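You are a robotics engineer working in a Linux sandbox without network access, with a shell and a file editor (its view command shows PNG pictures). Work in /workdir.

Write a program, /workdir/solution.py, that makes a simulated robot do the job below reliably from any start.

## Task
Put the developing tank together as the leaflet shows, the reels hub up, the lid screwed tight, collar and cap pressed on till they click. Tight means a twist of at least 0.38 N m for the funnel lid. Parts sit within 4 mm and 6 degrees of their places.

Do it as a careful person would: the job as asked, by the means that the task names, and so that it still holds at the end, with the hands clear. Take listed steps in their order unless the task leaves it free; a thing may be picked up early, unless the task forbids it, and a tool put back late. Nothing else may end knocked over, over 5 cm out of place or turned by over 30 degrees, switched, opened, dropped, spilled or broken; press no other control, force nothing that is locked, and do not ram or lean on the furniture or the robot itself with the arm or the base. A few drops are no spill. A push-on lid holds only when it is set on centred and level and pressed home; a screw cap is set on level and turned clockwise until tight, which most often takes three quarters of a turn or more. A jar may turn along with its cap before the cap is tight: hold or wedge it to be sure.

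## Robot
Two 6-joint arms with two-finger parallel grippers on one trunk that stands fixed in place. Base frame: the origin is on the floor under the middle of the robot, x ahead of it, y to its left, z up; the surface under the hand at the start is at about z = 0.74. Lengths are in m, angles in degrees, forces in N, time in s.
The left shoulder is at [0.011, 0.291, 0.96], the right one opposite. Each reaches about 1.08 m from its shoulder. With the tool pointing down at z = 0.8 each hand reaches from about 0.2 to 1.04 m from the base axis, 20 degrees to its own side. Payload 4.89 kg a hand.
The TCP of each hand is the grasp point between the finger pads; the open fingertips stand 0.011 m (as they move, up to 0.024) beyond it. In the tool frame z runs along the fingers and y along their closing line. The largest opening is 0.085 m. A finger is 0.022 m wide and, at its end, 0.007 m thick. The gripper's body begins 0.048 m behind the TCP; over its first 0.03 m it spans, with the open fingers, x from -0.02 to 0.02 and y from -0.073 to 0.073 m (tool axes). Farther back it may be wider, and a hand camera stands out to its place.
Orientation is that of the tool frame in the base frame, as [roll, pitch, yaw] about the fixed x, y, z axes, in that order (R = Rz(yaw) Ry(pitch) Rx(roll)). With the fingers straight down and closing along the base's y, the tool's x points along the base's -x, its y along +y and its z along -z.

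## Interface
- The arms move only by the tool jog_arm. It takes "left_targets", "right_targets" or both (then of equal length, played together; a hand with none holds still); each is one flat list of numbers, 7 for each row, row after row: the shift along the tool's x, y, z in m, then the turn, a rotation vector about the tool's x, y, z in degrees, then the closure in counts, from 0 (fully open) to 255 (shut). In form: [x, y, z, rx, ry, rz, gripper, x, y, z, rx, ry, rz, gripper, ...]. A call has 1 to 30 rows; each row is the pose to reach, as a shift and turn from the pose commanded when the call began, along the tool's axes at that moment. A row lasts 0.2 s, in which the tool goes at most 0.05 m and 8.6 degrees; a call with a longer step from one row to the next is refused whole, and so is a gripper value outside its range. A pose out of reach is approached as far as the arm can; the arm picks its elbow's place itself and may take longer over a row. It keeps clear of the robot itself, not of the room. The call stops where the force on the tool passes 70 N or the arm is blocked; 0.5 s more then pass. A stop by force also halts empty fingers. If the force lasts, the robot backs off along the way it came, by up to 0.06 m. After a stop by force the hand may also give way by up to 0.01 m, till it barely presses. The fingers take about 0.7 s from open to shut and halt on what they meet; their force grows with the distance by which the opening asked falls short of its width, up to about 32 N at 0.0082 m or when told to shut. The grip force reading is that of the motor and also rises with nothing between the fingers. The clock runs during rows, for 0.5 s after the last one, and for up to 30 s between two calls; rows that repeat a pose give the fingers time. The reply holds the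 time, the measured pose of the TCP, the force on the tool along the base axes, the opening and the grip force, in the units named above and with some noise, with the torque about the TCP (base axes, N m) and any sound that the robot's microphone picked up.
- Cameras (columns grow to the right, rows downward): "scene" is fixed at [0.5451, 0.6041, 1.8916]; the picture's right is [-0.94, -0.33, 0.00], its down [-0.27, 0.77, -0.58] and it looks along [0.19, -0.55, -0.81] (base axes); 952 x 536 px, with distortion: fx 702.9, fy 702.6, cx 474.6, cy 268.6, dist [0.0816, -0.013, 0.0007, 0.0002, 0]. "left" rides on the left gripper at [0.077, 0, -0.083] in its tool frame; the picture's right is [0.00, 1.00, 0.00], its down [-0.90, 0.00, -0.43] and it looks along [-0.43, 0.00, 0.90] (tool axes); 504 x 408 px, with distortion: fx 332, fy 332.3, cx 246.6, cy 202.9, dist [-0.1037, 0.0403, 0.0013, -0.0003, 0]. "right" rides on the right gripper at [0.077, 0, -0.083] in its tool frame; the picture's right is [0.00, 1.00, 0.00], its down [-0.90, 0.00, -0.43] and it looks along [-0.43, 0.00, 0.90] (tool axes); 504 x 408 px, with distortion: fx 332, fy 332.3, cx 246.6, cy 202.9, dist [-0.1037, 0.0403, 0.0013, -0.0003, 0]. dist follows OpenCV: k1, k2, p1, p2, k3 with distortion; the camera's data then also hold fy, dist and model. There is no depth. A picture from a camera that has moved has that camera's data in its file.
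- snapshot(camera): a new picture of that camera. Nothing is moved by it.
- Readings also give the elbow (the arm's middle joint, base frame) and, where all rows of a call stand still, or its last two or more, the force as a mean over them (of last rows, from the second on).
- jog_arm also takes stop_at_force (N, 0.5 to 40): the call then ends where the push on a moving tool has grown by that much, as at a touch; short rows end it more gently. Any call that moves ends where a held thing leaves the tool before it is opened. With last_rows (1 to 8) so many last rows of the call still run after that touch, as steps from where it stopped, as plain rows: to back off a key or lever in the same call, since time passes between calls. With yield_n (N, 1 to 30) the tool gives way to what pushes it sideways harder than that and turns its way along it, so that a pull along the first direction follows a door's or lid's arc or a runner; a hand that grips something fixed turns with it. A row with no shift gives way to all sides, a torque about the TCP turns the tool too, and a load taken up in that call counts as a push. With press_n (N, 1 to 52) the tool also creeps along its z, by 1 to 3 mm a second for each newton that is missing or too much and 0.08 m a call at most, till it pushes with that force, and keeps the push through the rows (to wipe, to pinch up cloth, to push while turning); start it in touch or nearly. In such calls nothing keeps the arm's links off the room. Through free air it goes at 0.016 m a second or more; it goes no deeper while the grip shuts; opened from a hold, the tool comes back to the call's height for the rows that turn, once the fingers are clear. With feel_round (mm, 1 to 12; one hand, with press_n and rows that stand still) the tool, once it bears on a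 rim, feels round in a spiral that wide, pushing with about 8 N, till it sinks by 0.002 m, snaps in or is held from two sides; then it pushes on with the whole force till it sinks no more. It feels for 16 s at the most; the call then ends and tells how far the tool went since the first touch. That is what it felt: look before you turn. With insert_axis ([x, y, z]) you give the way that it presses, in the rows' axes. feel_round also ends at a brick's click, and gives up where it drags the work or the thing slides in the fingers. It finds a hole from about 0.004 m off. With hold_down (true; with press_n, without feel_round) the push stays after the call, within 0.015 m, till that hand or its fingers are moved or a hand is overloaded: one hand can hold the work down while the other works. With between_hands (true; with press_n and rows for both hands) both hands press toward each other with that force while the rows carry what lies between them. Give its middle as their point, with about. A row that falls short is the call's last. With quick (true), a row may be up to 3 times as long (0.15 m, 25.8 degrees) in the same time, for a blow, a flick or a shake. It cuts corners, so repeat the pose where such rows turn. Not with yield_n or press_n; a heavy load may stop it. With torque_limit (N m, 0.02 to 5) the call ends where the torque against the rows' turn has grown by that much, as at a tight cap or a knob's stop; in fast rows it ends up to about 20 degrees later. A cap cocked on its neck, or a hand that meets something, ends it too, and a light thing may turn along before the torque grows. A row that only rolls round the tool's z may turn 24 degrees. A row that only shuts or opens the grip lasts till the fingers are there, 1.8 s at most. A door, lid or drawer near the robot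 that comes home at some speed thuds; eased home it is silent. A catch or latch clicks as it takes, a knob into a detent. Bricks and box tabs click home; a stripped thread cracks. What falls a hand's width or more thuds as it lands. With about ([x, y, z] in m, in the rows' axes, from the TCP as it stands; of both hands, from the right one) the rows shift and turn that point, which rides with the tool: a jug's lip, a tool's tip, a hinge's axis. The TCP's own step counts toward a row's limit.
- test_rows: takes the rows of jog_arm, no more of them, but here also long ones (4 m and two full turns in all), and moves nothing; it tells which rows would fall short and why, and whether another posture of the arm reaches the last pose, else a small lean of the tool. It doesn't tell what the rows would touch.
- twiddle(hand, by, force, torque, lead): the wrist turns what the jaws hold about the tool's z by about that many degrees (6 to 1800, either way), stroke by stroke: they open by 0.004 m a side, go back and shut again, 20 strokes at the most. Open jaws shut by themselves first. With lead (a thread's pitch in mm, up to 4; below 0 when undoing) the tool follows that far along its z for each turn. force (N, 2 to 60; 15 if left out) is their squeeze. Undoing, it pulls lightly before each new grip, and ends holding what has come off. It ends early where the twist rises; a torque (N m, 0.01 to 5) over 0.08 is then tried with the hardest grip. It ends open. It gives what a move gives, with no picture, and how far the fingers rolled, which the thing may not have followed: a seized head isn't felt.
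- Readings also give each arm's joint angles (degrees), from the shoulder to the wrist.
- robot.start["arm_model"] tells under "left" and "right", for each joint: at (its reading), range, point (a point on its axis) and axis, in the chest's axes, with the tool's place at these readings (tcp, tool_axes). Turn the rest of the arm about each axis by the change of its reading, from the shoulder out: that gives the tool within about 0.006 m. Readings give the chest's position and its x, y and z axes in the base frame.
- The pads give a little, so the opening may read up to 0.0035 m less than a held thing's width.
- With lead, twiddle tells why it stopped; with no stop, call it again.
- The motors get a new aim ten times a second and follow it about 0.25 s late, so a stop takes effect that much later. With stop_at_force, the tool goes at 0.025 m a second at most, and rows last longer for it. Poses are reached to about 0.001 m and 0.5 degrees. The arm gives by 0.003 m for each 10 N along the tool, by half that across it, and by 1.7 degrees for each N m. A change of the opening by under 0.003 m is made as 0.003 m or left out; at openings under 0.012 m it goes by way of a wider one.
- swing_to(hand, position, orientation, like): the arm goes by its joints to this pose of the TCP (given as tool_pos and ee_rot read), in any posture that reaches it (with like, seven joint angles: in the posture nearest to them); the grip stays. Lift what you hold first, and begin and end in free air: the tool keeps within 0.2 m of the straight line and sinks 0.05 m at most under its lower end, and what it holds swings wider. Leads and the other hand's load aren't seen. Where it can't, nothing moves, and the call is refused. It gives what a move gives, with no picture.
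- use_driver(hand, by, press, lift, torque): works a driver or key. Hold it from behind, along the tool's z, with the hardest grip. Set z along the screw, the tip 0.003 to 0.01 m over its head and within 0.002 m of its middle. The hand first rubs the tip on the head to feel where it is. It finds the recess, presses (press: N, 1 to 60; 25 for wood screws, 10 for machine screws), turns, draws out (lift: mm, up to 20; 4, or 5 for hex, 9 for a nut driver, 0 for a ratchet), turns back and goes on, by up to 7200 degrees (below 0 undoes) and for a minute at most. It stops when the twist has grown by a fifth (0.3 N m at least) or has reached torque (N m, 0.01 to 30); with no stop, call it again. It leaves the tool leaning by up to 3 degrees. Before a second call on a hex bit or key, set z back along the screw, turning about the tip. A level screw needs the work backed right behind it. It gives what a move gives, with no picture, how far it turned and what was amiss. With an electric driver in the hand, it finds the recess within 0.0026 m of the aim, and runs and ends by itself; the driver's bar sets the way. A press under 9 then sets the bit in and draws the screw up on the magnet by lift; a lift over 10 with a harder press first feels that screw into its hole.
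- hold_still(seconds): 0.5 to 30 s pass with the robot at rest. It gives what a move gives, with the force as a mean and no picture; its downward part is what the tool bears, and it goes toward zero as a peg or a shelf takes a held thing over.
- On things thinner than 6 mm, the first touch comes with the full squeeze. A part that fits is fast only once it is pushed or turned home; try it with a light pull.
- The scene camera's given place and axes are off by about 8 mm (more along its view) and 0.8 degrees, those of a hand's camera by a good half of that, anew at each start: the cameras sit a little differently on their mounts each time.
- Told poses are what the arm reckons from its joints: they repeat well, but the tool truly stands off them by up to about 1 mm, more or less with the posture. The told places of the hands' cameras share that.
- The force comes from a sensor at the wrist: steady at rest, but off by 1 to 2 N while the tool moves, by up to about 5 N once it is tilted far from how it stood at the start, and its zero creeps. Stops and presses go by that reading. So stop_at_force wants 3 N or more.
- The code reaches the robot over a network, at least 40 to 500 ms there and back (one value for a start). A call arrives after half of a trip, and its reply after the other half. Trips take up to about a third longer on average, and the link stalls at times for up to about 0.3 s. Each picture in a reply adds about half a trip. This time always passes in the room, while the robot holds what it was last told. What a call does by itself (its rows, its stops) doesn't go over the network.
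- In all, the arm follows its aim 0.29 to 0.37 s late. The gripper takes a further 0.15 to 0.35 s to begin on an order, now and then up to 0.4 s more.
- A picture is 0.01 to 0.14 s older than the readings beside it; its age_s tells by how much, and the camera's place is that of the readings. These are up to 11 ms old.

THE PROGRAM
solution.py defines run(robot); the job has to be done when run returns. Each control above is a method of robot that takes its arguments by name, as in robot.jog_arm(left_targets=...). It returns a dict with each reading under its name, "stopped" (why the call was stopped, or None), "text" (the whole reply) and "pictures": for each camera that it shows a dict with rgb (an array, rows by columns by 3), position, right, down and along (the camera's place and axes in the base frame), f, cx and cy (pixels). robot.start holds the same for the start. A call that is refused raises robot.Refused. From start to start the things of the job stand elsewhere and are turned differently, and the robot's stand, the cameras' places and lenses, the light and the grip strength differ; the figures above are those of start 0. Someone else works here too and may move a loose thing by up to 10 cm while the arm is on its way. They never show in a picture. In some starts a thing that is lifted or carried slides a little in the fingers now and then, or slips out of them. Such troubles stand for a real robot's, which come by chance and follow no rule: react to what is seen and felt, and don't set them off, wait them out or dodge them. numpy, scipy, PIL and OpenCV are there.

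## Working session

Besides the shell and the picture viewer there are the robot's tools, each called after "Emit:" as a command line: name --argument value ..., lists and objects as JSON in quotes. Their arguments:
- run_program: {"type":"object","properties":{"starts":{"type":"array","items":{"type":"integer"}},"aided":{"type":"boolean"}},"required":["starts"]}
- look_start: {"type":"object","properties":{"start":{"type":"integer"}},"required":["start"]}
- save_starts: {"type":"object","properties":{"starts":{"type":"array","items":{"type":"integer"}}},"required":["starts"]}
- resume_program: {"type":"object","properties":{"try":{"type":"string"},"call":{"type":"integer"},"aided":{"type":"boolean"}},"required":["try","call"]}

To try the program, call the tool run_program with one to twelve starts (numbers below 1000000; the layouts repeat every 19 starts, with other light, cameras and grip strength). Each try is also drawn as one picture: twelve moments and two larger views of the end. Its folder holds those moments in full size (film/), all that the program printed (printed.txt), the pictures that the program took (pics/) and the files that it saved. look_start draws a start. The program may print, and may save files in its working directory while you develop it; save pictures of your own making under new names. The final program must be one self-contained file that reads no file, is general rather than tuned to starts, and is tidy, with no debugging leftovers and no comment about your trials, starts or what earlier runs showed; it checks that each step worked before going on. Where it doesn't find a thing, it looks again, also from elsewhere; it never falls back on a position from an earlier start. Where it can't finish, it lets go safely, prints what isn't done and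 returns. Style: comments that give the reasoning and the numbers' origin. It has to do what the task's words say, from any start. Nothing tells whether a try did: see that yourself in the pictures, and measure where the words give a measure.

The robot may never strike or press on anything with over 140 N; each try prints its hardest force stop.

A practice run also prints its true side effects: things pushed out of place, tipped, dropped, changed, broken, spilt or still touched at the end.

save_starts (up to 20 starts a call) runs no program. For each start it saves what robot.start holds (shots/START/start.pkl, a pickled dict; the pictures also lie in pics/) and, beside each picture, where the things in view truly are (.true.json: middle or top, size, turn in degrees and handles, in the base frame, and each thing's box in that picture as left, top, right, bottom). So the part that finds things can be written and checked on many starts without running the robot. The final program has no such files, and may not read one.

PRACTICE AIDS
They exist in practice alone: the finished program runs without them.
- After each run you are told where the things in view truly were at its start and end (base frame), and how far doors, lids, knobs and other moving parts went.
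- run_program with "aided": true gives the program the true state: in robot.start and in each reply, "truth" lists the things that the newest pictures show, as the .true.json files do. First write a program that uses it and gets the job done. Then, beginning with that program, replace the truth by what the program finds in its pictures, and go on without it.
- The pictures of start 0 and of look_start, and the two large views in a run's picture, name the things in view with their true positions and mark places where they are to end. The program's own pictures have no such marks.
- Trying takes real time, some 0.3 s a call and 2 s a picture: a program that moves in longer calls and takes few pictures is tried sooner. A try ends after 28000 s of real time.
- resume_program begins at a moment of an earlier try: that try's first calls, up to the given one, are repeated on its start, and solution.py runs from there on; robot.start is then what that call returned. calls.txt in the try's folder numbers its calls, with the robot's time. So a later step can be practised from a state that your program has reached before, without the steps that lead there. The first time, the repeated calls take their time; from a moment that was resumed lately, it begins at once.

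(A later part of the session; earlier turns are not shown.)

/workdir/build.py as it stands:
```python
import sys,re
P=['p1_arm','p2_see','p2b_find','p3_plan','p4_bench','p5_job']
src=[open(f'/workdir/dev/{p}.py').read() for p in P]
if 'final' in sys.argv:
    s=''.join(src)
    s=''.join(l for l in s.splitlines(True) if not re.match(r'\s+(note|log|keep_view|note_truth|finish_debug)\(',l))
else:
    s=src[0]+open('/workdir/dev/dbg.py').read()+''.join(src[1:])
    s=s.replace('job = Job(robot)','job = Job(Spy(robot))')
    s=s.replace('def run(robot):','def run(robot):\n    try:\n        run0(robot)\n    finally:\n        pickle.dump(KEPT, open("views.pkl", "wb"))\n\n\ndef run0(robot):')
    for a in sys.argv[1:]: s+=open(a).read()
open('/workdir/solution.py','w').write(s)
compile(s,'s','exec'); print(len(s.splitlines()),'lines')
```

```bash
cd /workdir && head -12 runs/036_start87/printed.txt | cut -c1-260; python3 build.py final
```

```text
start [  0.8015   0.1059   0.9289 -33.4002  -0.1   ] F [-0.3  0.1  1.1] op 0.0556 '' stopped in row 12 (left hand): the force on the tool changed by as much as was asked; the commanded pose now lies on the row's line, as far along as the tool got [('lid', [0.8
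opened [  0.8015   0.1059   0.9289 -33.4002  -0.1   ] F [0.1 0.  0.4] op 0.0747 'snap' None [('lid', [0.801, 0.106, 0.894], [0.872, 0.916], 0), ('cap', [0.802, 0.106, 0.914], [0.906, 0.921], 0)]
over [  0.8015   0.1061   0.9479 -33.4     -0.    ] F [0.  0.1 0. ] op 0.0304 '' None [('lid', [0.801, 0.106, 0.894], [0.872, 0.916], 0), ('cap', [0.802, 0.106, 0.914], [0.906, 0.921], 0)]
press 6 [  0.8017   0.1061   0.9449 -33.4003   0.2   ] F [-1.2  0.6  6.2] op 0.0304 '' None [('lid', [0.801, 0.106, 0.894], [0.872, 0.916], 0), ('cap', [0.802, 0.106, 0.914], [0.906, 0.921], 0)]
press 12 [  0.8019   0.1061   0.9447 -33.4005   0.3   ] F [-2.4  0.7 11.6] op 0.0308 '' None [('lid', [0.802, 0.106, 0.894], [0.872, 0.916], 0), ('cap', [0.802, 0.106, 0.913], [0.906, 0.921], 0)]
press 20 [  0.8022   0.1057   0.9448 -33.3993   0.4   ] F [-3.6  1.3 20. ] op 0.0276 '' None [('lid', [0.802, 0.106, 0.894], [0.872, 0.916], 0), ('cap', [0.802, 0.106, 0.913], [0.906, 0.921], 0)]
press 35 [  0.8021   0.1057   0.9446 -33.3988   0.7   ] F [-2.4  1.  35.5] op 0.0276 '' None [('lid', [0.802, 0.105, 0.894], [0.872, 0.916], 0), ('cap', [0.802, 0.106, 0.913], [0.906, 0.921], 0)]
press 50 [  0.802    0.1054   0.9444 -33.3958   0.8   ] F [-4.8  1.2 51.4] op 0.0283 '' None [('lid', [0.802, 0.105, 0.894], [0.872, 0.916], 0), ('cap', [0.803, 0.105, 0.913], [0.906, 0.921], 0)]
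free [  0.8019   0.1059   0.9452 -33.4005   0.1   ] F [-0.2  0.1 -0.2] op 0.0747 '' None [('lid', [0.802, 0.105, 0.894], [0.872, 0.916], 0), ('cap', [0.802, 0.105, 0.914], [0.906, 0.921], 0)]
gripped [  0.8019   0.1058   0.928  -33.4     -0.    ] F [-0.3 -0.1  0.4] op 0.0556 '' None [('lid', [0.802, 0.105, 0.894], [0.872, 0.916], 0), ('cap', [0.802, 0.105, 0.914], [0.906, 0.921], 0)]
pull 0 [  0.801    0.1062   0.9288 -33.4     -0.    ] F [-0.1  0.1 -1.5] op 0.0556 '' None [('lid', [0.801, 0.106, 0.895], [0.873, 0.917], 0), ('cap', [0.802, 0.106, 0.914], [0.906, 0.922], 0)]
pull 1 [  0.8012   0.1061   0.9295 -33.4005   0.1   ] F [-0.4  0.4 -1.4] op 0.0556 '' None [('lid', [0.801, 0.105, 0.896], [0.873, 0.919], 1), ('cap', [0.802, 0.106, 0.915], [0.907, 0.923], 1)]
1627 lines
```

```bash
cd /workdir && cat dev/p2_see.py
```

```text
# ------------------------------------------------------------------------------ the parts

class Shape:
    """A part as a stack of tubes (outer radius, inner radius, foot, top) on one axis.
    colour names the picture channel in which it stands out from the table; rings are further
    round edges (radius, height, channel, +1 if the channel is higher inside, -1 if outside,
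    0 for a thin line).  discs (radius, height) are level faces that are filled with the colour.
    lying is for a part that can topple: the height of its foot's middle then, and its axis's slope."""

    def __init__(self, tubes, colour, discs, rings=(), outline=None, fins=(), lying=None):
        self.tubes = np.array(tubes, float)
        self.colour, self.rings = colour, rings
        self.outline = self.tubes if outline is None else np.array(outline, float)
        self.radius, self.height = self.tubes[:, 0].max(), self.tubes[:, 3].max()
        self.discs, self.lying = discs, lying
        self.bulk = [(outer, top + 0.002) for outer, _, _, top in tubes] + list(fins)
        self.girth = max(radius for radius, _ in self.bulk)


# The sizes are those of the edges as the cameras see them, so below any chamfer.  The tank's
# glossy wall mirrors the table near its foot, where its outline is therefore left out.
SHAPES = {
    "tank": Shape([(0.0519, 0.049, 0, 0.1433), (0.0519, 0, 0, 0.004)], "dark", [(0.052, 0.143), (0.052, 0.03)],
                  outline=[(0.0519, 0, 0.06, 0.1433)], fins=[(0.077, 0.125)]),
    "column": Shape([(0.0278, 0, 0.001, 0.004), (0.0123, 0, 0, 0.131)], "dark", [(0.028, 0.003), (0.012, 0.1)],
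                    [(0.0085, 0.134, "deep", 1)], lying=(0.0278, -0.117)),
    "reel": Shape([(0.046, 0.013, 0, 0.003), (0.042, 0.013, 0, 0.04), (0.046, 0.013, 0.038, 0.0414),
                   (0.017, 0.013, 0, 0.053)], "slits", [(0.044, 0.0415)],
                  [(0.013, 0.053, "deep", 1)] + [(r, 0.0415, "deep", 0) for r in (0.023, 0.029, 0.035, 0.041)],
                  outline=[]),
    "collar": Shape([(0.0187, 0.0133, 0, 0.0124)], "yellow", [(0.019, 0.008)], lying=(0.0187, 0)),
    "lid": Shape([(0.0563, 0, 0, 0.0145), (0.024, 0.0203, 0, 0.0437)], "red", [(0.056, 0.01)],
                 [(0.0203, 0.044, "dark", 1)]),
    "rod": Shape([(0.0054, 0, 0.001, 0.045), (0.0096, 0, 0.045, 0.0645)], "grey", [(0.0096, 0.063)],
                 lying=(0.0054, 0.09)),
    "cap": Shape([(0.028, 0, 0, 0.0127), (0.025, 0, 0, 0.0155)], "dark", [(0.028, 0.008)],
                 [(0.0245, 0.0, "deep", 1)], outline=[(0.028, 0, 0, 0.0127)], lying=(0.028, 0)),
}


class Part:
    """Where a part is believed to be: the middle of its foot, and its axis."""

    def __init__(self, kind, p, axis=UP):
        self.kind, self.shape = kind, SHAPES[kind]
        self.p, self.axis = np.array(p, float), np.array(axis, float)

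    def moved(self, p, R):
        """A copy, turned by R and then shifted by p."""
        return Part(self.kind, p + R @ self.p, R @ self.axis)

    def upright(self):
        return self.axis[2] > 0.9

    def lies(self):
        """Whether it is on its side: neither upright nor upside down."""
        return abs(self.axis[2]) <= 0.9

    def lowest(self):
        outer, _, foot, top = self.shape.tubes.T
        ends = np.minimum(foot * self.axis[2], top * self.axis[2])
        return self.p[2] + (ends - outer * np.linalg.norm(self.axis[:2])).min()

    def columns(self):
        """Upright cylinders (x, y, radius, top) that enclose the part."""
        if not self.lies():
            return [(*self.p[:2], radius, self.p[2] + top * self.upright()) for radius, top in self.shape.bulk]
        return [(x, y, radius, z + radius) for radius, top in self.shape.bulk
                for x, y, z in self.p + np.outer(np.arange(0, top, 0.008), self.axis)]

    def frame(self):
        x = unit(np.cross([0.0, 1.0, 0.0] if abs(self.axis[1]) < 0.9 else UP, self.axis))
        return np.column_stack([x, np.cross(self.axis, x), self.axis])

    def blocks(self, points, eye, first=1e-4, shrink=0.0003):
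        """Which sight lines from the points to the eye pass through this part.  With first
        below 0 the lines go on behind the points."""
        F = self.frame()
        a, d = (points - self.p) @ F, (eye - points) @ F
        dz = np.where(np.abs(d[:, 2]) < 1e-9, 1e-9, d[:, 2])
        nearest = -(a[:, :2] * d[:, :2]).sum(1) / np.maximum((d[:, :2] ** 2).sum(1), 1e-12)
        hit = np.zeros(len(points), bool)
        for outer, inner, foot, top in self.shape.tubes:
            t = np.sort([(foot + shrink - a[:, 2]) / dz, (top - shrink - a[:, 2]) / dz], axis=0)
            t0, t1 = np.maximum(t[0], first), np.minimum(t[1], 1.0)
            r0, r1, least = (np.linalg.norm(a[:, :2] + d[:, :2] * s[:, None], axis=1)
                             for s in (t0, t1, np.clip(nearest, t0, t1)))
            hit |= (t0 < t1) & (least < outer - shrink) & (np.maximum(r0, r1) > inner + shrink * (inner > 0))
        return hit


# ---------------------------------------------------------------------------- the pictures

def finger_boxes(opening):
    """Boxes (half width in x, from y, to y, from z, to z) round one finger's pad, its carrier and
    its links, in the tool's axes."""
    y, tip = opening / 2, tip_length(opening)
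    return [(0.011, y, y + 0.0075, tip - 0.038, tip),
            (0.007, y, y + 0.014, tip - 0.045, tip - 0.008),
            (0.014, y - 0.002, y + 0.02, tip - 0.075, tip - 0.040),
            (0.014, y + 0.004, y + 0.04, tip - 0.085, tip - 0.048)]


class View:
    """A hand camera's picture.  mount is that camera's correction (turn, shift in its own axes),
    shared by all its views and refined in place."""

    def __init__(self, picture, arm):
        self.mount, self.opening, self.tool_p, self.tool_R = arm.mount, arm.opening, arm.p, arm.R
        self.told_p, self.told_R = arm.p + arm.R @ arm.camera_at, arm.R @ arm.camera_axes
        self.focal = np.array([picture["f"], picture.get("fy", picture["f"])])
        self.middle = np.array([picture["cx"], picture["cy"]])
        self.dist = np.array(picture.get("dist", np.zeros(5)), float)
        rgb = cv2.GaussianBlur(picture["rgb"].astype(np.float32), (0, 0), 0.7)
        self.size = np.array(rgb.shape[1::-1])
        # The table is the brightest large thing in every view: it serves as the white card.
        grey = rgb.mean(2)
        rgb /= np.median(rgb[grey >= np.percentile(grey, 75)], axis=0)
        grey = rgb.mean(2)
        red, green, blue = np.moveaxis(rgb, 2, 0)
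        light = grey + 0.05
        # Each channel is scaled so that a clear edge in it is a step of about 1 or more.
        self.channels = {"dark": -grey / 0.25, "deep": -np.log(light) / 0.26,
                         "red": (red - green) / 0.2, "yellow": (green - blue) / 0.2,
                         "grey": (blue - 2 * red) / 0.15, "blue": (blue - red) / light / 0.06 - red / 0.25}
        slits = cv2.morphologyEx(grey, cv2.MORPH_BLACKHAT, np.ones((5, 5), np.uint8))
        # How surely a pixel has each part's colour, from 0 to 1.
        tints = {"dark": (0.5 - rgb.max(2)) / 0.2, "red": ((red - green) / light - 0.4) / 0.3,
                 "yellow": ((green - blue) / light - 0.35) / 0.2,
                 "grey": np.minimum(((blue - red) / light - 0.01) / 0.04, np.minimum(0.85 - grey, grey - 0.2) / 0.1),
                 "slits": (cv2.GaussianBlur(slits, (0, 0), 2.0) - 0.008) / 0.02}
        self.tints = {name: np.clip(tint, 0, 1) for name, tint in tints.items()}
        # Bare table is light, plain and without colour; shadows dim it to about 0.6.
        colour = np.ptp(rgb, axis=2) / light
        self.bare = ((grey > 0.55) & (colour < 0.12) & (self.tints["slits"] < 0.5)).astype(np.float32)
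        self.taken = ((grey < 0.4) | (colour > 0.2)).astype(np.float32)
        self.free = self.unmasked()

    def camera(self, mount=None):
        mount = self.mount if mount is None else mount
        return self.told_p + self.told_R @ mount[3:], self.told_R @ turn(mount[:3])

    def project(self, points, mount=None):
        eye, R = self.camera(mount)
        c = (points - eye) @ R
        x, y = np.moveaxis(c[..., :2] / np.maximum(c[..., 2:], 1e-3), -1, 0)
        k1, k2, p1, p2, k3 = self.dist
        rr = np.minimum(x * x + y * y, 2.0)
        k = 1 + rr * (k1 + rr * (k2 + rr * k3))
        return self.middle + self.focal * np.stack([x * k + 2 * p1 * x * y + p2 * (rr + 2 * x * x),
                                                    y * k + 2 * p2 * x * y + p1 * (rr + 2 * y * y)], -1)

    def shows(self, part):
        uv = self.project(part.p + part.axis * part.shape.height / 2)
        return bool((uv > -20).all() and (uv < self.size + 20).all())

    def paint(self, mask, points, value):
        hull = cv2.convexHull(np.clip(self.project(points), -3000, 3000).astype(np.int32))
        cv2.fillConvexPoly(mask, hull, value)

    def unmasked(self):
        """1 where the hand's own fingers don't stand in the picture.  The margin allows for the
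        camera's mount: 20 pixels before it is calibrated, 5 after."""
        mask = np.ones(self.size[::-1], np.uint8)
        for half, y0, y1, z0, z1 in finger_boxes(self.opening):
            for side in (1, -1):
                box = np.array([(x, side * y, z) for x in (-half, half) for y in (y0, y1) for z in (z0, z1)])
                self.paint(mask, self.tool_p + box @ self.tool_R.T, 0)
        margin = 5 if self.mount.any() else 20
        return cv2.erode(mask, cv2.getStructuringElement(cv2.MORPH_ELLIPSE, (2 * margin + 1,) * 2)).astype(np.float32)

    def uncovered(self, parts):
        """Like free, but also without these parts."""
        mask, ring = self.free.copy(), np.linspace(0, 2 * np.pi, 24, endpoint=False)
        for part in parts:
            for radius, top in part.shape.bulk:
                wide = radius + 0.004
                local = [(wide * np.cos(a), wide * np.sin(a), z) for a in ring for z in (0, top)]
                self.paint(mask, part.p + np.array(local) @ part.frame().T, 0)
        return mask


def sample(image, uv):
    """Values of an image at any array of pixel places; 0 outside it."""
    flat = uv.reshape(-1, uv.shape[-2], 2).astype(np.float32)
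    return cv2.remap(image, flat, None, cv2.INTER_LINEAR).reshape(uv.shape[:-1])


class Edges:
    """The points of a part's outline and rings that a view can show, with their pixels and the
    outward normals in the picture."""

    def __init__(self, part, view, others=(), count=72, rings=None, outline=True):
        eye, F, shape = view.camera()[0], part.frame(), part.shape
        angle = (np.arange(count) + 0.5) * 2 * np.pi / count
        out = np.column_stack([np.cos(angle), np.sin(angle), np.zeros(count)])
        along = np.cross(UP, out)
        # A rod that lies is hemmed by a shadow as dark as itself; only its bluish hue tells them apart.
        colour = "blue" if shape.colour == "grey" and not part.upright() else shape.colour
        rows = []       # points, tangents, outward, channel, sign, whether an outline
        for outer, inner, foot, top in shape.outline if outline else ():
            for z in (foot, top):
                rows.append((outer * out + z * UP, along, out, colour, 1, True))
                if inner:
                    rows.append((inner * out + z * UP, along, out, colour, -1, True))
            e = (eye - part.p) @ F
            if np.hypot(e[0], e[1]) > outer:
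                lean = np.hypot(e[0], e[1]) / np.linalg.norm(e)
                n = int(np.clip(count * lean * (top - foot) / (2 * np.pi * shape.radius), 1, count / 2))
                for a in np.arctan2(e[1], e[0]) + np.array([1, -1]) * np.arccos(outer / np.hypot(e[0], e[1])):
                    side = np.tile([np.cos(a), np.sin(a), 0.0], (n, 1))
                    heights = foot + (top - foot) * (np.arange(n) + 0.5) / n
                    rows.append((outer * side + np.outer(heights, UP), np.tile(UP, (n, 1)), side, colour, 1, True))
        for radius, z, channel, sign in shape.rings if rings is None else rings:
            rows.append((radius * out + z * UP, along, out, channel, sign, False))
        local, tangent, outward = (np.concatenate([r[i] for r in rows]) for i in range(3))
        channel, sign, rim = (np.concatenate([[r[i]] * len(r[0]) for r in rows]) for i in range(3, 6))
        points = part.p + local @ F.T
        keep = ~part.blocks(points, eye)
        keep &= ~(rim & part.blocks(points, eye, first=-2.0))
        self.total = max(keep.sum(), 1)
        for other in others:
            keep &= ~other.blocks(points, eye)
            if other.shape.colour == "dark" and shape.colour in ("dark", "grey"):
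                keep &= ~(rim & other.blocks(points, eye, first=-2.0))      # no contrast against it
        points = points[keep]
        self.local, self.channel, self.sign = local[keep], channel[keep], sign[keep]
        self.uv = view.project(points)
        t = unit(view.project(points + 1e-4 * tangent[keep] @ F.T) - self.uv)
        normal = np.column_stack([t[:, 1], -t[:, 0]])
        away = view.project(points + 1e-4 * outward[keep] @ F.T) - self.uv
        self.normal = normal * np.where((normal * away).sum(1) < 0, -1, 1)[:, None]
        self.per_metre = view.focal[0] / np.linalg.norm(eye - part.p - part.axis * shape.height / 2)
        self.grain = max(1.0, 0.0006 * self.per_metre)      # a pixel, or the 0.6 mm to which the shapes are true

    def response(self, view, uv, width):
        """How clearly each edge shows at the pixels uv (..., points, 2), judged from the picture
        width pixels to either side, and whether the picture shows these places at all."""
        value = np.zeros(uv.shape[:-1], np.float32)
        for name in np.unique(self.channel):
            image = view.channels[name]
            edge, line = (self.channel == name) & (self.sign != 0), (self.channel == name) & (self.sign == 0)
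            if edge.any():
                at, step = uv[..., edge, :], width * self.normal[edge]
                value[..., edge] = self.sign[edge] * (sample(image, at - step) - sample(image, at + step))
            if line.any():
                # The reels' slits are 1.5 mm wide.
                at, step = uv[..., line, :], max(1.5, 0.0018 * self.per_metre) * self.normal[line]
                value[..., line] = 2 * sample(image, at) - sample(image, at - step) - sample(image, at + step)
        inside = ((uv >= width + 2) & (uv < view.size - width - 3)).all(-1)
        return value, inside & (sample(view.free, uv) > 0.99)

    def match(self, view, slide):
        """The shift, of up to so many pixels, at which the edges show best, and how well they
        show there on average, from 0 to 1."""
        pace = max(1.0, slide / 20)
        shifts = np.mgrid[-slide:slide + 0.1:pace, -slide:slide + 0.1:pace].reshape(2, -1).T
        value, valid = self.response(view, self.uv + shifts[:, None], max(1.5, pace, self.grain))
        scores = (np.tanh(value) * valid).sum(1)
        best = scores.argmax()
        return shifts[best], scores[best] / max(valid[best].sum(), 0.25 * self.total)


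class Sighting:
    """A part's edges as found in one view.  The model is first slid over the picture by up to
    `slide` pixels; then each point takes the best edge within `window` grains along its normal."""

    def __init__(self, part, view, others=(), slide=0, window=3.0, **features):
        self.part, self.view = part, view
        edges = Edges(part, view, others, **features)
        uv, self.grain = edges.uv, edges.grain
        self.shown = self.share = 0.0
        self.local, self.uv, self.normal = np.zeros((0, 3)), np.zeros((0, 2)), np.zeros((0, 2))
        if len(uv) < 8:
            return
        if slide:
            uv = uv + edges.match(view, slide)[0]
        steps = self.grain * np.arange(-window - 0.5, window + 0.6, 0.5)
        value, valid = edges.response(view, uv + steps[:, None, None] * edges.normal, self.grain)
        valid = valid.all(0)
        best, each = np.argmax(value[1:-1], axis=0) + 1, np.arange(len(uv))
        before, peak, after = value[best - 1, each], value[best, each], value[best + 1, each]
        found = valid & (peak > 0.3) & (peak >= before) & (peak >= after)
        offset = steps[best] + 0.25 * self.grain * (before - after) / np.minimum(before - 2 * peak + after, -1e-6)
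        self.local, self.normal = edges.local[found], edges.normal[found]
        self.uv = (uv + offset[:, None] * edges.normal)[found]
        self.shown = valid.sum() / edges.total
        self.share = found.sum() / max(valid.sum(), 1)

    def misses(self, part=None, mount=None):
        """Grains by which the found edges lie off the model."""
        part = part or self.part
        off = self.view.project(part.p + self.local @ part.frame().T, mount) - self.uv
        return (off * self.normal).sum(1) / self.grain

    def quality(self):
        """The share of the visible edges that were found within a grain of the model."""
        return self.share * np.mean(np.abs(self.misses()) < 1.0) if len(self.uv) else 0.0

    def plain(self):
        """Whether this is the part.  It has some 70 % of its edges in place, the best chance match 35 %."""
        return self.shown > 0.2 and self.quality() > 0.5
```

```bash
cd /workdir && cat dev/p2b_find.py dev/p3_plan.py
```

```text
# ----------------------------------------------------------------------- fitting and finding

LEVEL = np.eye(3)[:2]
PITCH = 0.004
GRID = np.stack(np.meshgrid(np.arange(0.56, 1.22, PITCH), np.arange(-0.66, 0.66, PITCH), indexing="ij"), -1)


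def grid_at(z):
    return np.dstack([GRID, np.full(GRID.shape[:2], z)])


def adjust(part, sightings, shifts=LEVEL, turns=()):
    """Shift the part along these directions, and turn it about these axes through its top, till
    the model meets the edges found.  Edges over half a grain off count less and less."""
    if sum(len(s.uv) for s in sightings) < 8:
        return
    top, axis, n = part.p + part.shape.height * part.axis, part.axis, len(shifts)

    def misses(x):
        part.axis = turn(x[n:] @ np.array(turns) * 20) @ axis if len(turns) else axis
        part.p = top + x[:n] @ np.array(shifts) - part.shape.height * part.axis
        return np.concatenate([s.misses(part) for s in sightings] + [x / 0.01])

    misses(least_squares(misses, np.zeros(n + len(turns)), loss="cauchy", f_scale=0.5, x_scale=1e-3).x)


def sight(part, view, others=(), within=0.004, shifts=LEVEL, turns=(), **features):
    """Fit a copy of the part to one view, from up to `within` metres off.  One that lies on the
    table may point another way, too."""
    trial = Part(part.kind, part.p, part.axis)
    turns = [UP] if shifts is LEVEL and part.lies() else turns
    pixels = within * view.focal[0] / np.linalg.norm(view.camera()[0] - part.p - part.shape.height * part.axis)
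    for slide, window in ((pixels, 3.0), (0, 2.0)):
        seen = Sighting(trial, view, others, slide, window, **features)
        adjust(trial, [seen], shifts, turns)
    return seen


def clarity(part, view, others, rings, within):
    """How plainly these rings of a part show up to `within` metres from their place, from 0 to 1."""
    edges = Edges(part, view, others, rings=rings, outline=False)
    return edges.match(view, within * edges.per_metre)[1] if len(edges.uv) > 8 else 0.0


def confirm(part, views, others, within):
    """The sightings that bear out a part at about this place, and their weight less that of the
    views which should show it and don't.  A camera not yet calibrated may be off in height, too."""
    seen = [sight(part, v, others, within, LEVEL if v.mount.any() else np.eye(3)) for v in views if v.shows(part)]
    good = [s for s in seen if s.shown > 0.25 and s.plain()]
    return good, sum(s.shown * (s.quality() - 0.5) * (1.0 if s in good else 0.3) for s in seen)


def disc(radius):
    reach = int(np.ceil(radius / PITCH))
    cells = np.clip(radius / PITCH + 0.5 - np.hypot(*np.mgrid[-reach:reach + 1, -reach:reach + 1]), 0, 1)
    return cells.astype(np.float32)


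def round_cells(radius):
    return (disc(radius) > 0.5).astype(np.uint8)


def footprints(shape, axis):
    """Level patches (cells round the foot's middle, height) that a part fills when seen from
    above: its discs or, if it lies, its side view."""
    if axis[2] > 0.9:
        return [(np.pad(disc(radius - 0.001), 4), z) for radius, z in shape.discs]
    reach = int((max(shape.height, shape.radius) + 0.02) / PITCH)
    x, y = PITCH * np.mgrid[-reach:reach + 1, -reach:reach + 1]
    along, beside = x * axis[0] + y * axis[1], np.abs(y * axis[0] - x * axis[1])
    cells = np.any([(beside < outer) & (along > foot) & (along < top) for outer, _, foot, top in shape.tubes], axis=0)
    return [(cells.astype(np.float32), shape.lying[0] + shape.lying[1] * shape.height / 2)]


def likely_places(shape, views, slack, foot, axes):
    """Score every place on the table for each of these axes.  Each picture is laid onto the
    heights of the part's footprints, which must be filled with its colour, while a band round them
    is largely free of it.  slack allows for cameras that disagree."""
    laid = []
    for view in views:
        places = [view.project(grid_at(foot + z)) for _, z in footprints(shape, axes[0])]
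        laid.append([(sample(view.tints[shape.colour] * view.free, uv), sample(view.free, uv)) for uv in places])
    scores = []
    for axis in axes:
        patches = [(inner, cv2.dilate(inner, round_cells(0.014)) - cv2.dilate(inner, round_cells(0.004)))
                   for inner, _ in footprints(shape, axis)]
        total, weight = np.zeros(GRID.shape[:2]), np.full(GRID.shape[:2], 0.5)
        for layers in laid:
            fills, shown = [], []
            for (coloured, free), kernels in zip(layers, patches):
                seen = [cv2.filter2D(free, -1, k / k.sum()) for k in kernels]
                fill, beside = (cv2.filter2D(coloured, -1, k / k.sum()) / (share + 0.05)
                                for k, share in zip(kernels, seen))
                fills.append(fill - 0.7 * beside)
                shown.append(seen[0])
            seen = np.clip(2 * np.min(shown, axis=0) - 0.7, 0, 1)
            total += cv2.dilate(np.clip(np.min(fills, axis=0), 0, 1) * seen, round_cells(slack))
            weight += seen
        scores.append(cv2.GaussianBlur(total / weight, (0, 0), 1.0))
    return np.array(scores)


def find(kind, views, others, slack=0.002, foot=TABLE, lying=False):
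    """The part of this kind that the views bear out best, with its sightings and their weight, or
    None.  The other parts' places are left out."""
    shape, axes, lift = SHAPES[kind], [UP], 0.0
    if lying:
        lift, slope = shape.lying
        axes = [unit(np.array([np.cos(a), np.sin(a), slope])) for a in np.radians(np.arange(0, 360, 5))]
    score = likely_places(shape, views, slack, foot, axes)
    for x, y, radius, _ in [column for other in others for column in other.columns()[:1]] if foot == TABLE else ():
        score[:, np.linalg.norm(GRID - (x, y), axis=2) < 0.8 * (radius + shape.radius * (not lying))] = 0
    best, least, floor = None, 0.1, max(0.08, 0.3 * score.max())
    for _ in range(6):
        if score.max() < floor:
            break
        way, *index = np.unravel_index(score.argmax(), score.shape)
        place = GRID[tuple(index)]
        score[:, np.linalg.norm(GRID - place, axis=2) < 0.01 + shape.radius / 2] = 0
        # The footprint of a disc on its edge doesn't tell which way it faces.
        for axis in [axes[way]] if shape.height > shape.radius else axes[::3]:
            part = Part(kind, [*(place + (axes[way] - axis)[:2] * shape.height / 2), foot + lift], axis)
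            good, weight = confirm(part, views, others, 2 * slack + 0.005)
            if good and weight > least:
                part.p[:2] = np.median([s.part.p[:2] for s in good], axis=0)
                adjust(part, good, turns=[UP] if lying else ())
                best, least = (part, good, weight), weight
    return best


def calibrate(found, mounts):
    """Solve for the cameras' mounts and the parts' places together (found: parts with their
    sightings).  The mounts are known to about 0.6 degrees and 5 mm."""
    def misses(x):
        for mount, value in zip(mounts, x.reshape(-1)[:6 * len(mounts)].reshape(-1, 6)):
            mount[:] = value
        for (part, _), place in zip(found, x[6 * len(mounts):].reshape(-1, 2)):
            part.p[:2] = place
        prior = [mount / np.repeat([0.01, 0.005], 3) for mount in mounts]
        return np.concatenate([s.misses(part) for part, seen in found for s in seen] + prior)

    start = np.concatenate(list(mounts) + [part.p[:2] for part, _ in found])
    misses(least_squares(misses, start, loss="soft_l1", f_scale=0.5, x_scale=1e-3, max_nfev=20).x)


# -------------------------------------------------------------------------------- planning

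class Grip:
    """How a part is held: the width that the fingers then read, the height of their tips over the
    part's foot, the opening to come with, and how far beside the part's axis they close.  A part
    that lies is gripped `along` its axis, and the tips' height counts from the table.  One that
    stands far out of the fingers can be levered round in them, by up to `swing` degrees."""

    def __init__(self, width, tip, opening, aside=0.0, along=0.0, swing=0):
        self.width, self.tip, self.opening = width, tip, opening
        self.aside, self.along, self.swing = aside, along, swing

    def pose(self, part, yaw, pitch):
        """A leaning finger (22 mm wide) keeps its low corner at the tips' height, near the axis."""
        R, lean = tool_axes(yaw, pitch), abs(np.sin(np.radians(pitch)))
        corner = part.p + self.tip * part.axis
        if not part.upright():
            corner = np.r_[(part.p + self.along * part.axis)[:2], TABLE + self.tip]
        tips = corner + UP * (0.011 - 0.008 * lean) * lean - 0.008 * lean * np.sign(pitch) * R[:, 0]
        return pose(tips - tip_length(self.width) * R[:, 2] + self.aside * R[:, 1], yaw, pitch)

    def hover(self, part, yaw, pitch):
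        """The pose to look from and to come from: the tips 35 mm short of the part's top."""
        return self.pose(part, yaw, pitch) - np.r_[self.depth(part) * tool_axes(yaw, pitch)[:, 2], 0, 0]

    def depth(self, part):
        return (max(self.width, 0.024) if part.lies() else part.shape.height) - self.tip + 0.035


GRIPS = {
    "tank": Grip(0.005, 0.120, 0.03, aside=0.0504),     # by its wall
    "column": Grip(0.025, 0.108, 0.05, swing=10),
    "reel": Grip(0.034, 0.0435, 0.06, swing=10),        # by its hub, just over the flange
    "collar": Grip(0.0365, 0.002, 0.06),
    "lid": Grip(0.0477, 0.018, 0.075, swing=10),        # by its neck
    "rod": Grip(0.019, 0.051, 0.045),                   # by its head
    "cap": Grip(0.056, 0.003, 0.085),
}
# To stand a toppled part up it is taken near its top; the other grips only serve to move it.
LYING_GRIPS = {
    "column": [Grip(0.025, 0.002, 0.05, along=0.12, swing=35), Grip(0.025, 0.006, 0.04, along=0.08, swing=35),
               Grip(0.025, 0.01, 0.04, along=0.04, swing=35)],
    "rod": [Grip(0.019, 0.002, 0.045, along=0.056, swing=35), Grip(0.011, 0.002, 0.025, along=0.025)],
    "collar": [Grip(0.0365, 0.003, 0.06, along=0.014)],
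    "cap": [Grip(0.056, 0.0125, 0.085, along=0.015)],
}
CLOSED_TANK_GRIP = Grip(0.0477, 0.15, 0.075)            # by the lid's neck

# Balls (x, y, z, radius; tool axes) round the gripper's body, the wrist and the camera.
HAND = np.array([(0, 0, -0.09, 0.042), (0, 0, -0.13, 0.045), (0, 0, -0.18, 0.05), (0, 0, -0.24, 0.065),
                 (0.08, 0, -0.097, 0.033), (0.05, 0, -0.13, 0.03)])
CLUTTER_TOP = TABLE + 0.033     # what isn't a part is taken to be as high as the rod's holder


def finger_balls(opening):
    y, tip = opening / 2, tip_length(opening)
    return np.array([(0, side * out, z, radius) for side in (1, -1) for out, z, radius in
                     ((y + 0.002, tip - 0.01, 0.012), (y + 0.005, tip - 0.03, 0.013),
                      (y + 0.012, tip - 0.055, 0.02), (0.035 + y / 3, -0.063, 0.025))])


def gap_to_columns(balls, columns):
    """The least gap between balls (x, y, z, radius) and upright cylinders (x, y, radius, top)."""
    if not len(columns):
        return 1.0
    flat = np.linalg.norm(balls[:, None, :2] - columns[:, :2], axis=2) - columns[:, 2]
    return (np.hypot(np.maximum(flat, 0), np.maximum(balls[:, 2:3] - columns[:, 3], 0)) - balls[:, 3:]).min()


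def columns_of(parts):
    return np.array([column for part in parts for column in part.columns()]).reshape(-1, 4)


def hanging(load, q):
    """How far a load's lowest point lies under the TCP at a pose."""
    return -load.moved(np.zeros(3), tool_axes(q[3], q[4])).lowest()


def cell(xy):
    index = np.clip(np.round((xy - GRID[0, 0]) / PITCH).astype(int), 0, np.array(GRID.shape[:2]) - 1)
    return index[..., 0], index[..., 1]


def distance_to(mask):
    return PITCH * cv2.distanceTransform((~mask).astype(np.uint8), cv2.DIST_L2, 5)


class Room:
    """The obstacles as they are known now.  target is the part to be gripped or set down: only
    the fingers may come near it."""

    def __init__(self, bench, parts, target=None):
        self.ground, self.back, self.whim = bench.ground, bench.back, bench.whim
        self.columns = columns_of([p for p in parts if p is not target])
        self.target = columns_of([target] if target else [])
        self.clutter = distance_to(self.ground < 0)

    def gap(self, arm, q, opening, load=None):
        """The least gap between the arm at a pose, with what it holds, and anything else."""
        R = tool_axes(q[3], q[4])
        fingers, hand = (np.c_[q[:3] + b[:, :3] @ R.T, b[:, 3]] for b in (finger_balls(opening), HAND))
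        elbow, end, wrist, _ = arm.links(q)[0]
        forearm = [(*(end + share * (elbow - end)), 0.06) for share in (0, 0.2, 0.4, 0.7)]
        body = np.vstack([hand, (*wrist, 0.065), forearm])
        balls = np.vstack([fingers, body])
        over_clutter = np.hypot(self.clutter[cell(balls[:, :2])], np.maximum(balls[:, 2] - CLUTTER_TOP, 0))
        behind = self.back[cell(balls[:, :2])[1]] + 0.45 * (balls[:, 2] - TABLE) - balls[:, 0]
        gaps = [gap_to_columns(balls, self.columns), gap_to_columns(body, self.target),
                (np.minimum(over_clutter, behind) - balls[:, 3]).min(), (body[:, 2] - body[:, 3]).min() - TABLE]
        if load:
            held = load.moved(q[:3], R)
            gaps.append(held.lowest() - TABLE)
            for x, y, radius, _ in held.columns()[::3 if held.lies() else 1]:
                gaps.append(gap_to_columns(np.array([[x, y, held.lowest(), 0]]), self.columns + [0, 0, radius, 0]))
                gaps.append(max(self.clutter[cell(np.array([x, y]))] - radius, held.lowest() - CLUTTER_TOP))
        return min(gaps)

    def grasps(self, arm, part, grip, pitches):
        """The ways (cost, yaw, pitch) in which an arm can grip or set down a part, best first:
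        little lean, then up to 25 mm of room."""
        heading = np.degrees(np.arctan2(part.axis[1], part.axis[0]))
        ways = []
        for pitch in pitches:
            for yaw in heading + np.arange(-360, 361, 180) if part.lies() else np.arange(-210, 211, 15):
                poses = grip.pose(part, yaw, pitch), grip.hover(part, yaw, pitch)
                if all(arm.reaches(q) for q in (*poses, poses[0] + [0, 0, 0.03, 0, 0])):
                    gap = min(self.gap(arm, q, grip.opening) for q in poses)
                    if gap > 0.003:
                        cost = abs(pitch) / 50 - 30 * min(gap, 0.025) + abs(yaw) / 2000
                        cost += 0.3 * (pitch > 0 and part.lies())    # the camera would see it end on
                        ways.append((cost + (self.whim.uniform(0, 0.5) if self.whim else 0), yaw, pitch))
        return sorted(ways)

    def clearance(self):
        """How far each place on the table is from anything that isn't bare table."""
        gap = distance_to(self.ground <= 0) + 0.01
        for x, y, radius, _ in self.columns:
            gap = np.minimum(gap, np.linalg.norm(GRID - (x, y), axis=2) - radius)
        return gap

    def hazard(self, shape):
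        """How bad each place is for a part to fall on: 0.05 in the open, 0.3 where it would graze
        something, and up to 4 beyond.  A part that topples needs 30 mm more, and it may bounce and
        roll off the table from its own length and 80 mm away."""
        spare = self.clearance() - shape.girth - (0.03 if shape.lying else 0)
        hazard = 0.05 + np.clip(0.5 - spare / 0.06, 0, 2) ** 2
        if shape.lying:
            inland = distance_to(cv2.blur((self.ground > 0).astype(np.float32), (31, 31)) < 0.5)
            hazard += 2 * np.clip(1 - inland / (shape.height + 0.08), 0, 1) ** 2
        return hazard

    def bend(self, arm, start, goal):
        """The corner of the way across.  A load is carried round other things rather than over them."""
        ends, corners = np.array([start[:2], goal[:2]]), GRID[::6, ::6].reshape(-1, 2)
        if not arm.load or np.linalg.norm(ends[1] - ends[0]) < 0.05:
            return (start + goal) / 2
        reach = max(0.8, *np.linalg.norm(ends - arm.base[:2], axis=1))
        corners = np.vstack([ends.mean(0), corners[np.linalg.norm(corners - arm.base[:2], axis=1) < reach]])
        legs = corners - ends[:, None]
        passed = cell(ends[:, None] + np.linspace(0, 1, 30)[:, None, None, None] * legs)
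        lengths = np.linalg.norm(legs, axis=2)
        best = np.argmin((lengths * self.hazard(arm.load.shape)[passed].mean(0)).sum(0))
        return np.r_[corners[best], (start + (goal - start) * lengths[0, best] / lengths[:, best].sum())[2:]]

    def route(self, arm, goal):
        """A path across and then down to a goal, with 15 mm of room on the way across.  Empty fingers
        first go up over the low parts (66 mm), wherever these may be.  A load, which might fall, stays
        close to the table and climbs only where it must.  Poses out of reach are drawn in."""
        start, opening = arm.plan, max(arm.opening, FULL_OPEN * (1 - arm.closure / 255))

        def at(q, z):
            return self.within_reach(arm, pose((*q[:2], z), *q[3:]))

        def gap(q):
            return self.gap(arm, q, opening, arm.load)

        ends = [min(gap(q), 0.004) - 0.001 for q in (start, goal)]
        far = np.linalg.norm(goal[:2] - start[:2]) > 0.02 or np.abs(goal[3:] - start[3:]).max() > 5
        corners = [q * [1, 1, 0, 1, 1] for q in (start, self.bend(arm, start, goal), goal)]
        across = corners[:1] + [q for a, b in zip(corners, corners[1:]) for q in between(a, b, 0.02, 3.7) or [b]]
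        z, heights = start[2] if arm.load else max(start[2], goal[2], (TABLE + 0.11) * far), []
        for q in across:
            while z < 1.2 and gap(at(q, z)) < (0.015 if far else min(ends)):
                z += 0.01
            heights.append(z)
        heights = heights[1:] + [max(z, goal[2])]       # each height is reached one step ahead
        for i in range(len(heights) - 1, 1, -1):
            heights[i - 1] = max(heights[i - 1], heights[i] - 0.04)
        across = [at(q, height) for q, height in zip(across, heights)]
        up, down = ([at(q, q[2]) for q in between(a, b, 0.02)] for a, b in ((start, across[0]), (across[-1], goal)))
        if z >= 1.2 or ends[1] < -0.006 or any(gap(q) < least for leg, least in zip((up, down), ends) for q in leg):
            return None
        return [q for leg in (up, across[1:], down) for q in leg[::-2][::-1]]

    @staticmethod
    def within_reach(arm, q):
        inward = np.r_[0.003 * unit((arm.base - q[:3]) * [1, 1, 0]), 0, 0]
        while arm.links(q)[1] > 0.992:
            q = q + inward
        return q

    def spots(self, radius):
        """Places on bare table where something of this radius would be at least 20 mm from
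        anything else, with that gap."""
        places, gap = GRID[::3, ::3], self.clearance()[::3, ::3] - radius
        good = (gap > 0.02) & (places[..., 0] + radius < 1.0)
        return places[good], gap[good]
```

```bash
cd /workdir && cmp solution.py final_v1.py && echo same && python3 lint.py; grep -n -i -E "start [0-9]|trial|debug|truth|pickle|open\(" solution.py
```

```text
same
anywhere unused {'room', 'part'}
unused def run
attrs set()
globals set()
undefined set()
542:    trial = Part(part.kind, part.p, part.axis)
546:        seen = Sighting(trial, view, others, slide, window, **features)
547:        adjust(trial, [seen], shifts, turns)
980:        trial = arm.held().moved(tips - R @ tips - slide * UP, R)
981:        return sight(trial, view, self.loose, 0.001, [UP, across], [across] if pivot or trial.kind == "column" else [])
1088:        trial = sight(upturned, view, self.besides(cap), 0.004).part
1089:        if clarity(trial, view, self.besides(cap), cap.shape.rings, 0.0007) > 0.42:
1090:            self.place(cap, trial.p, -UP)
```

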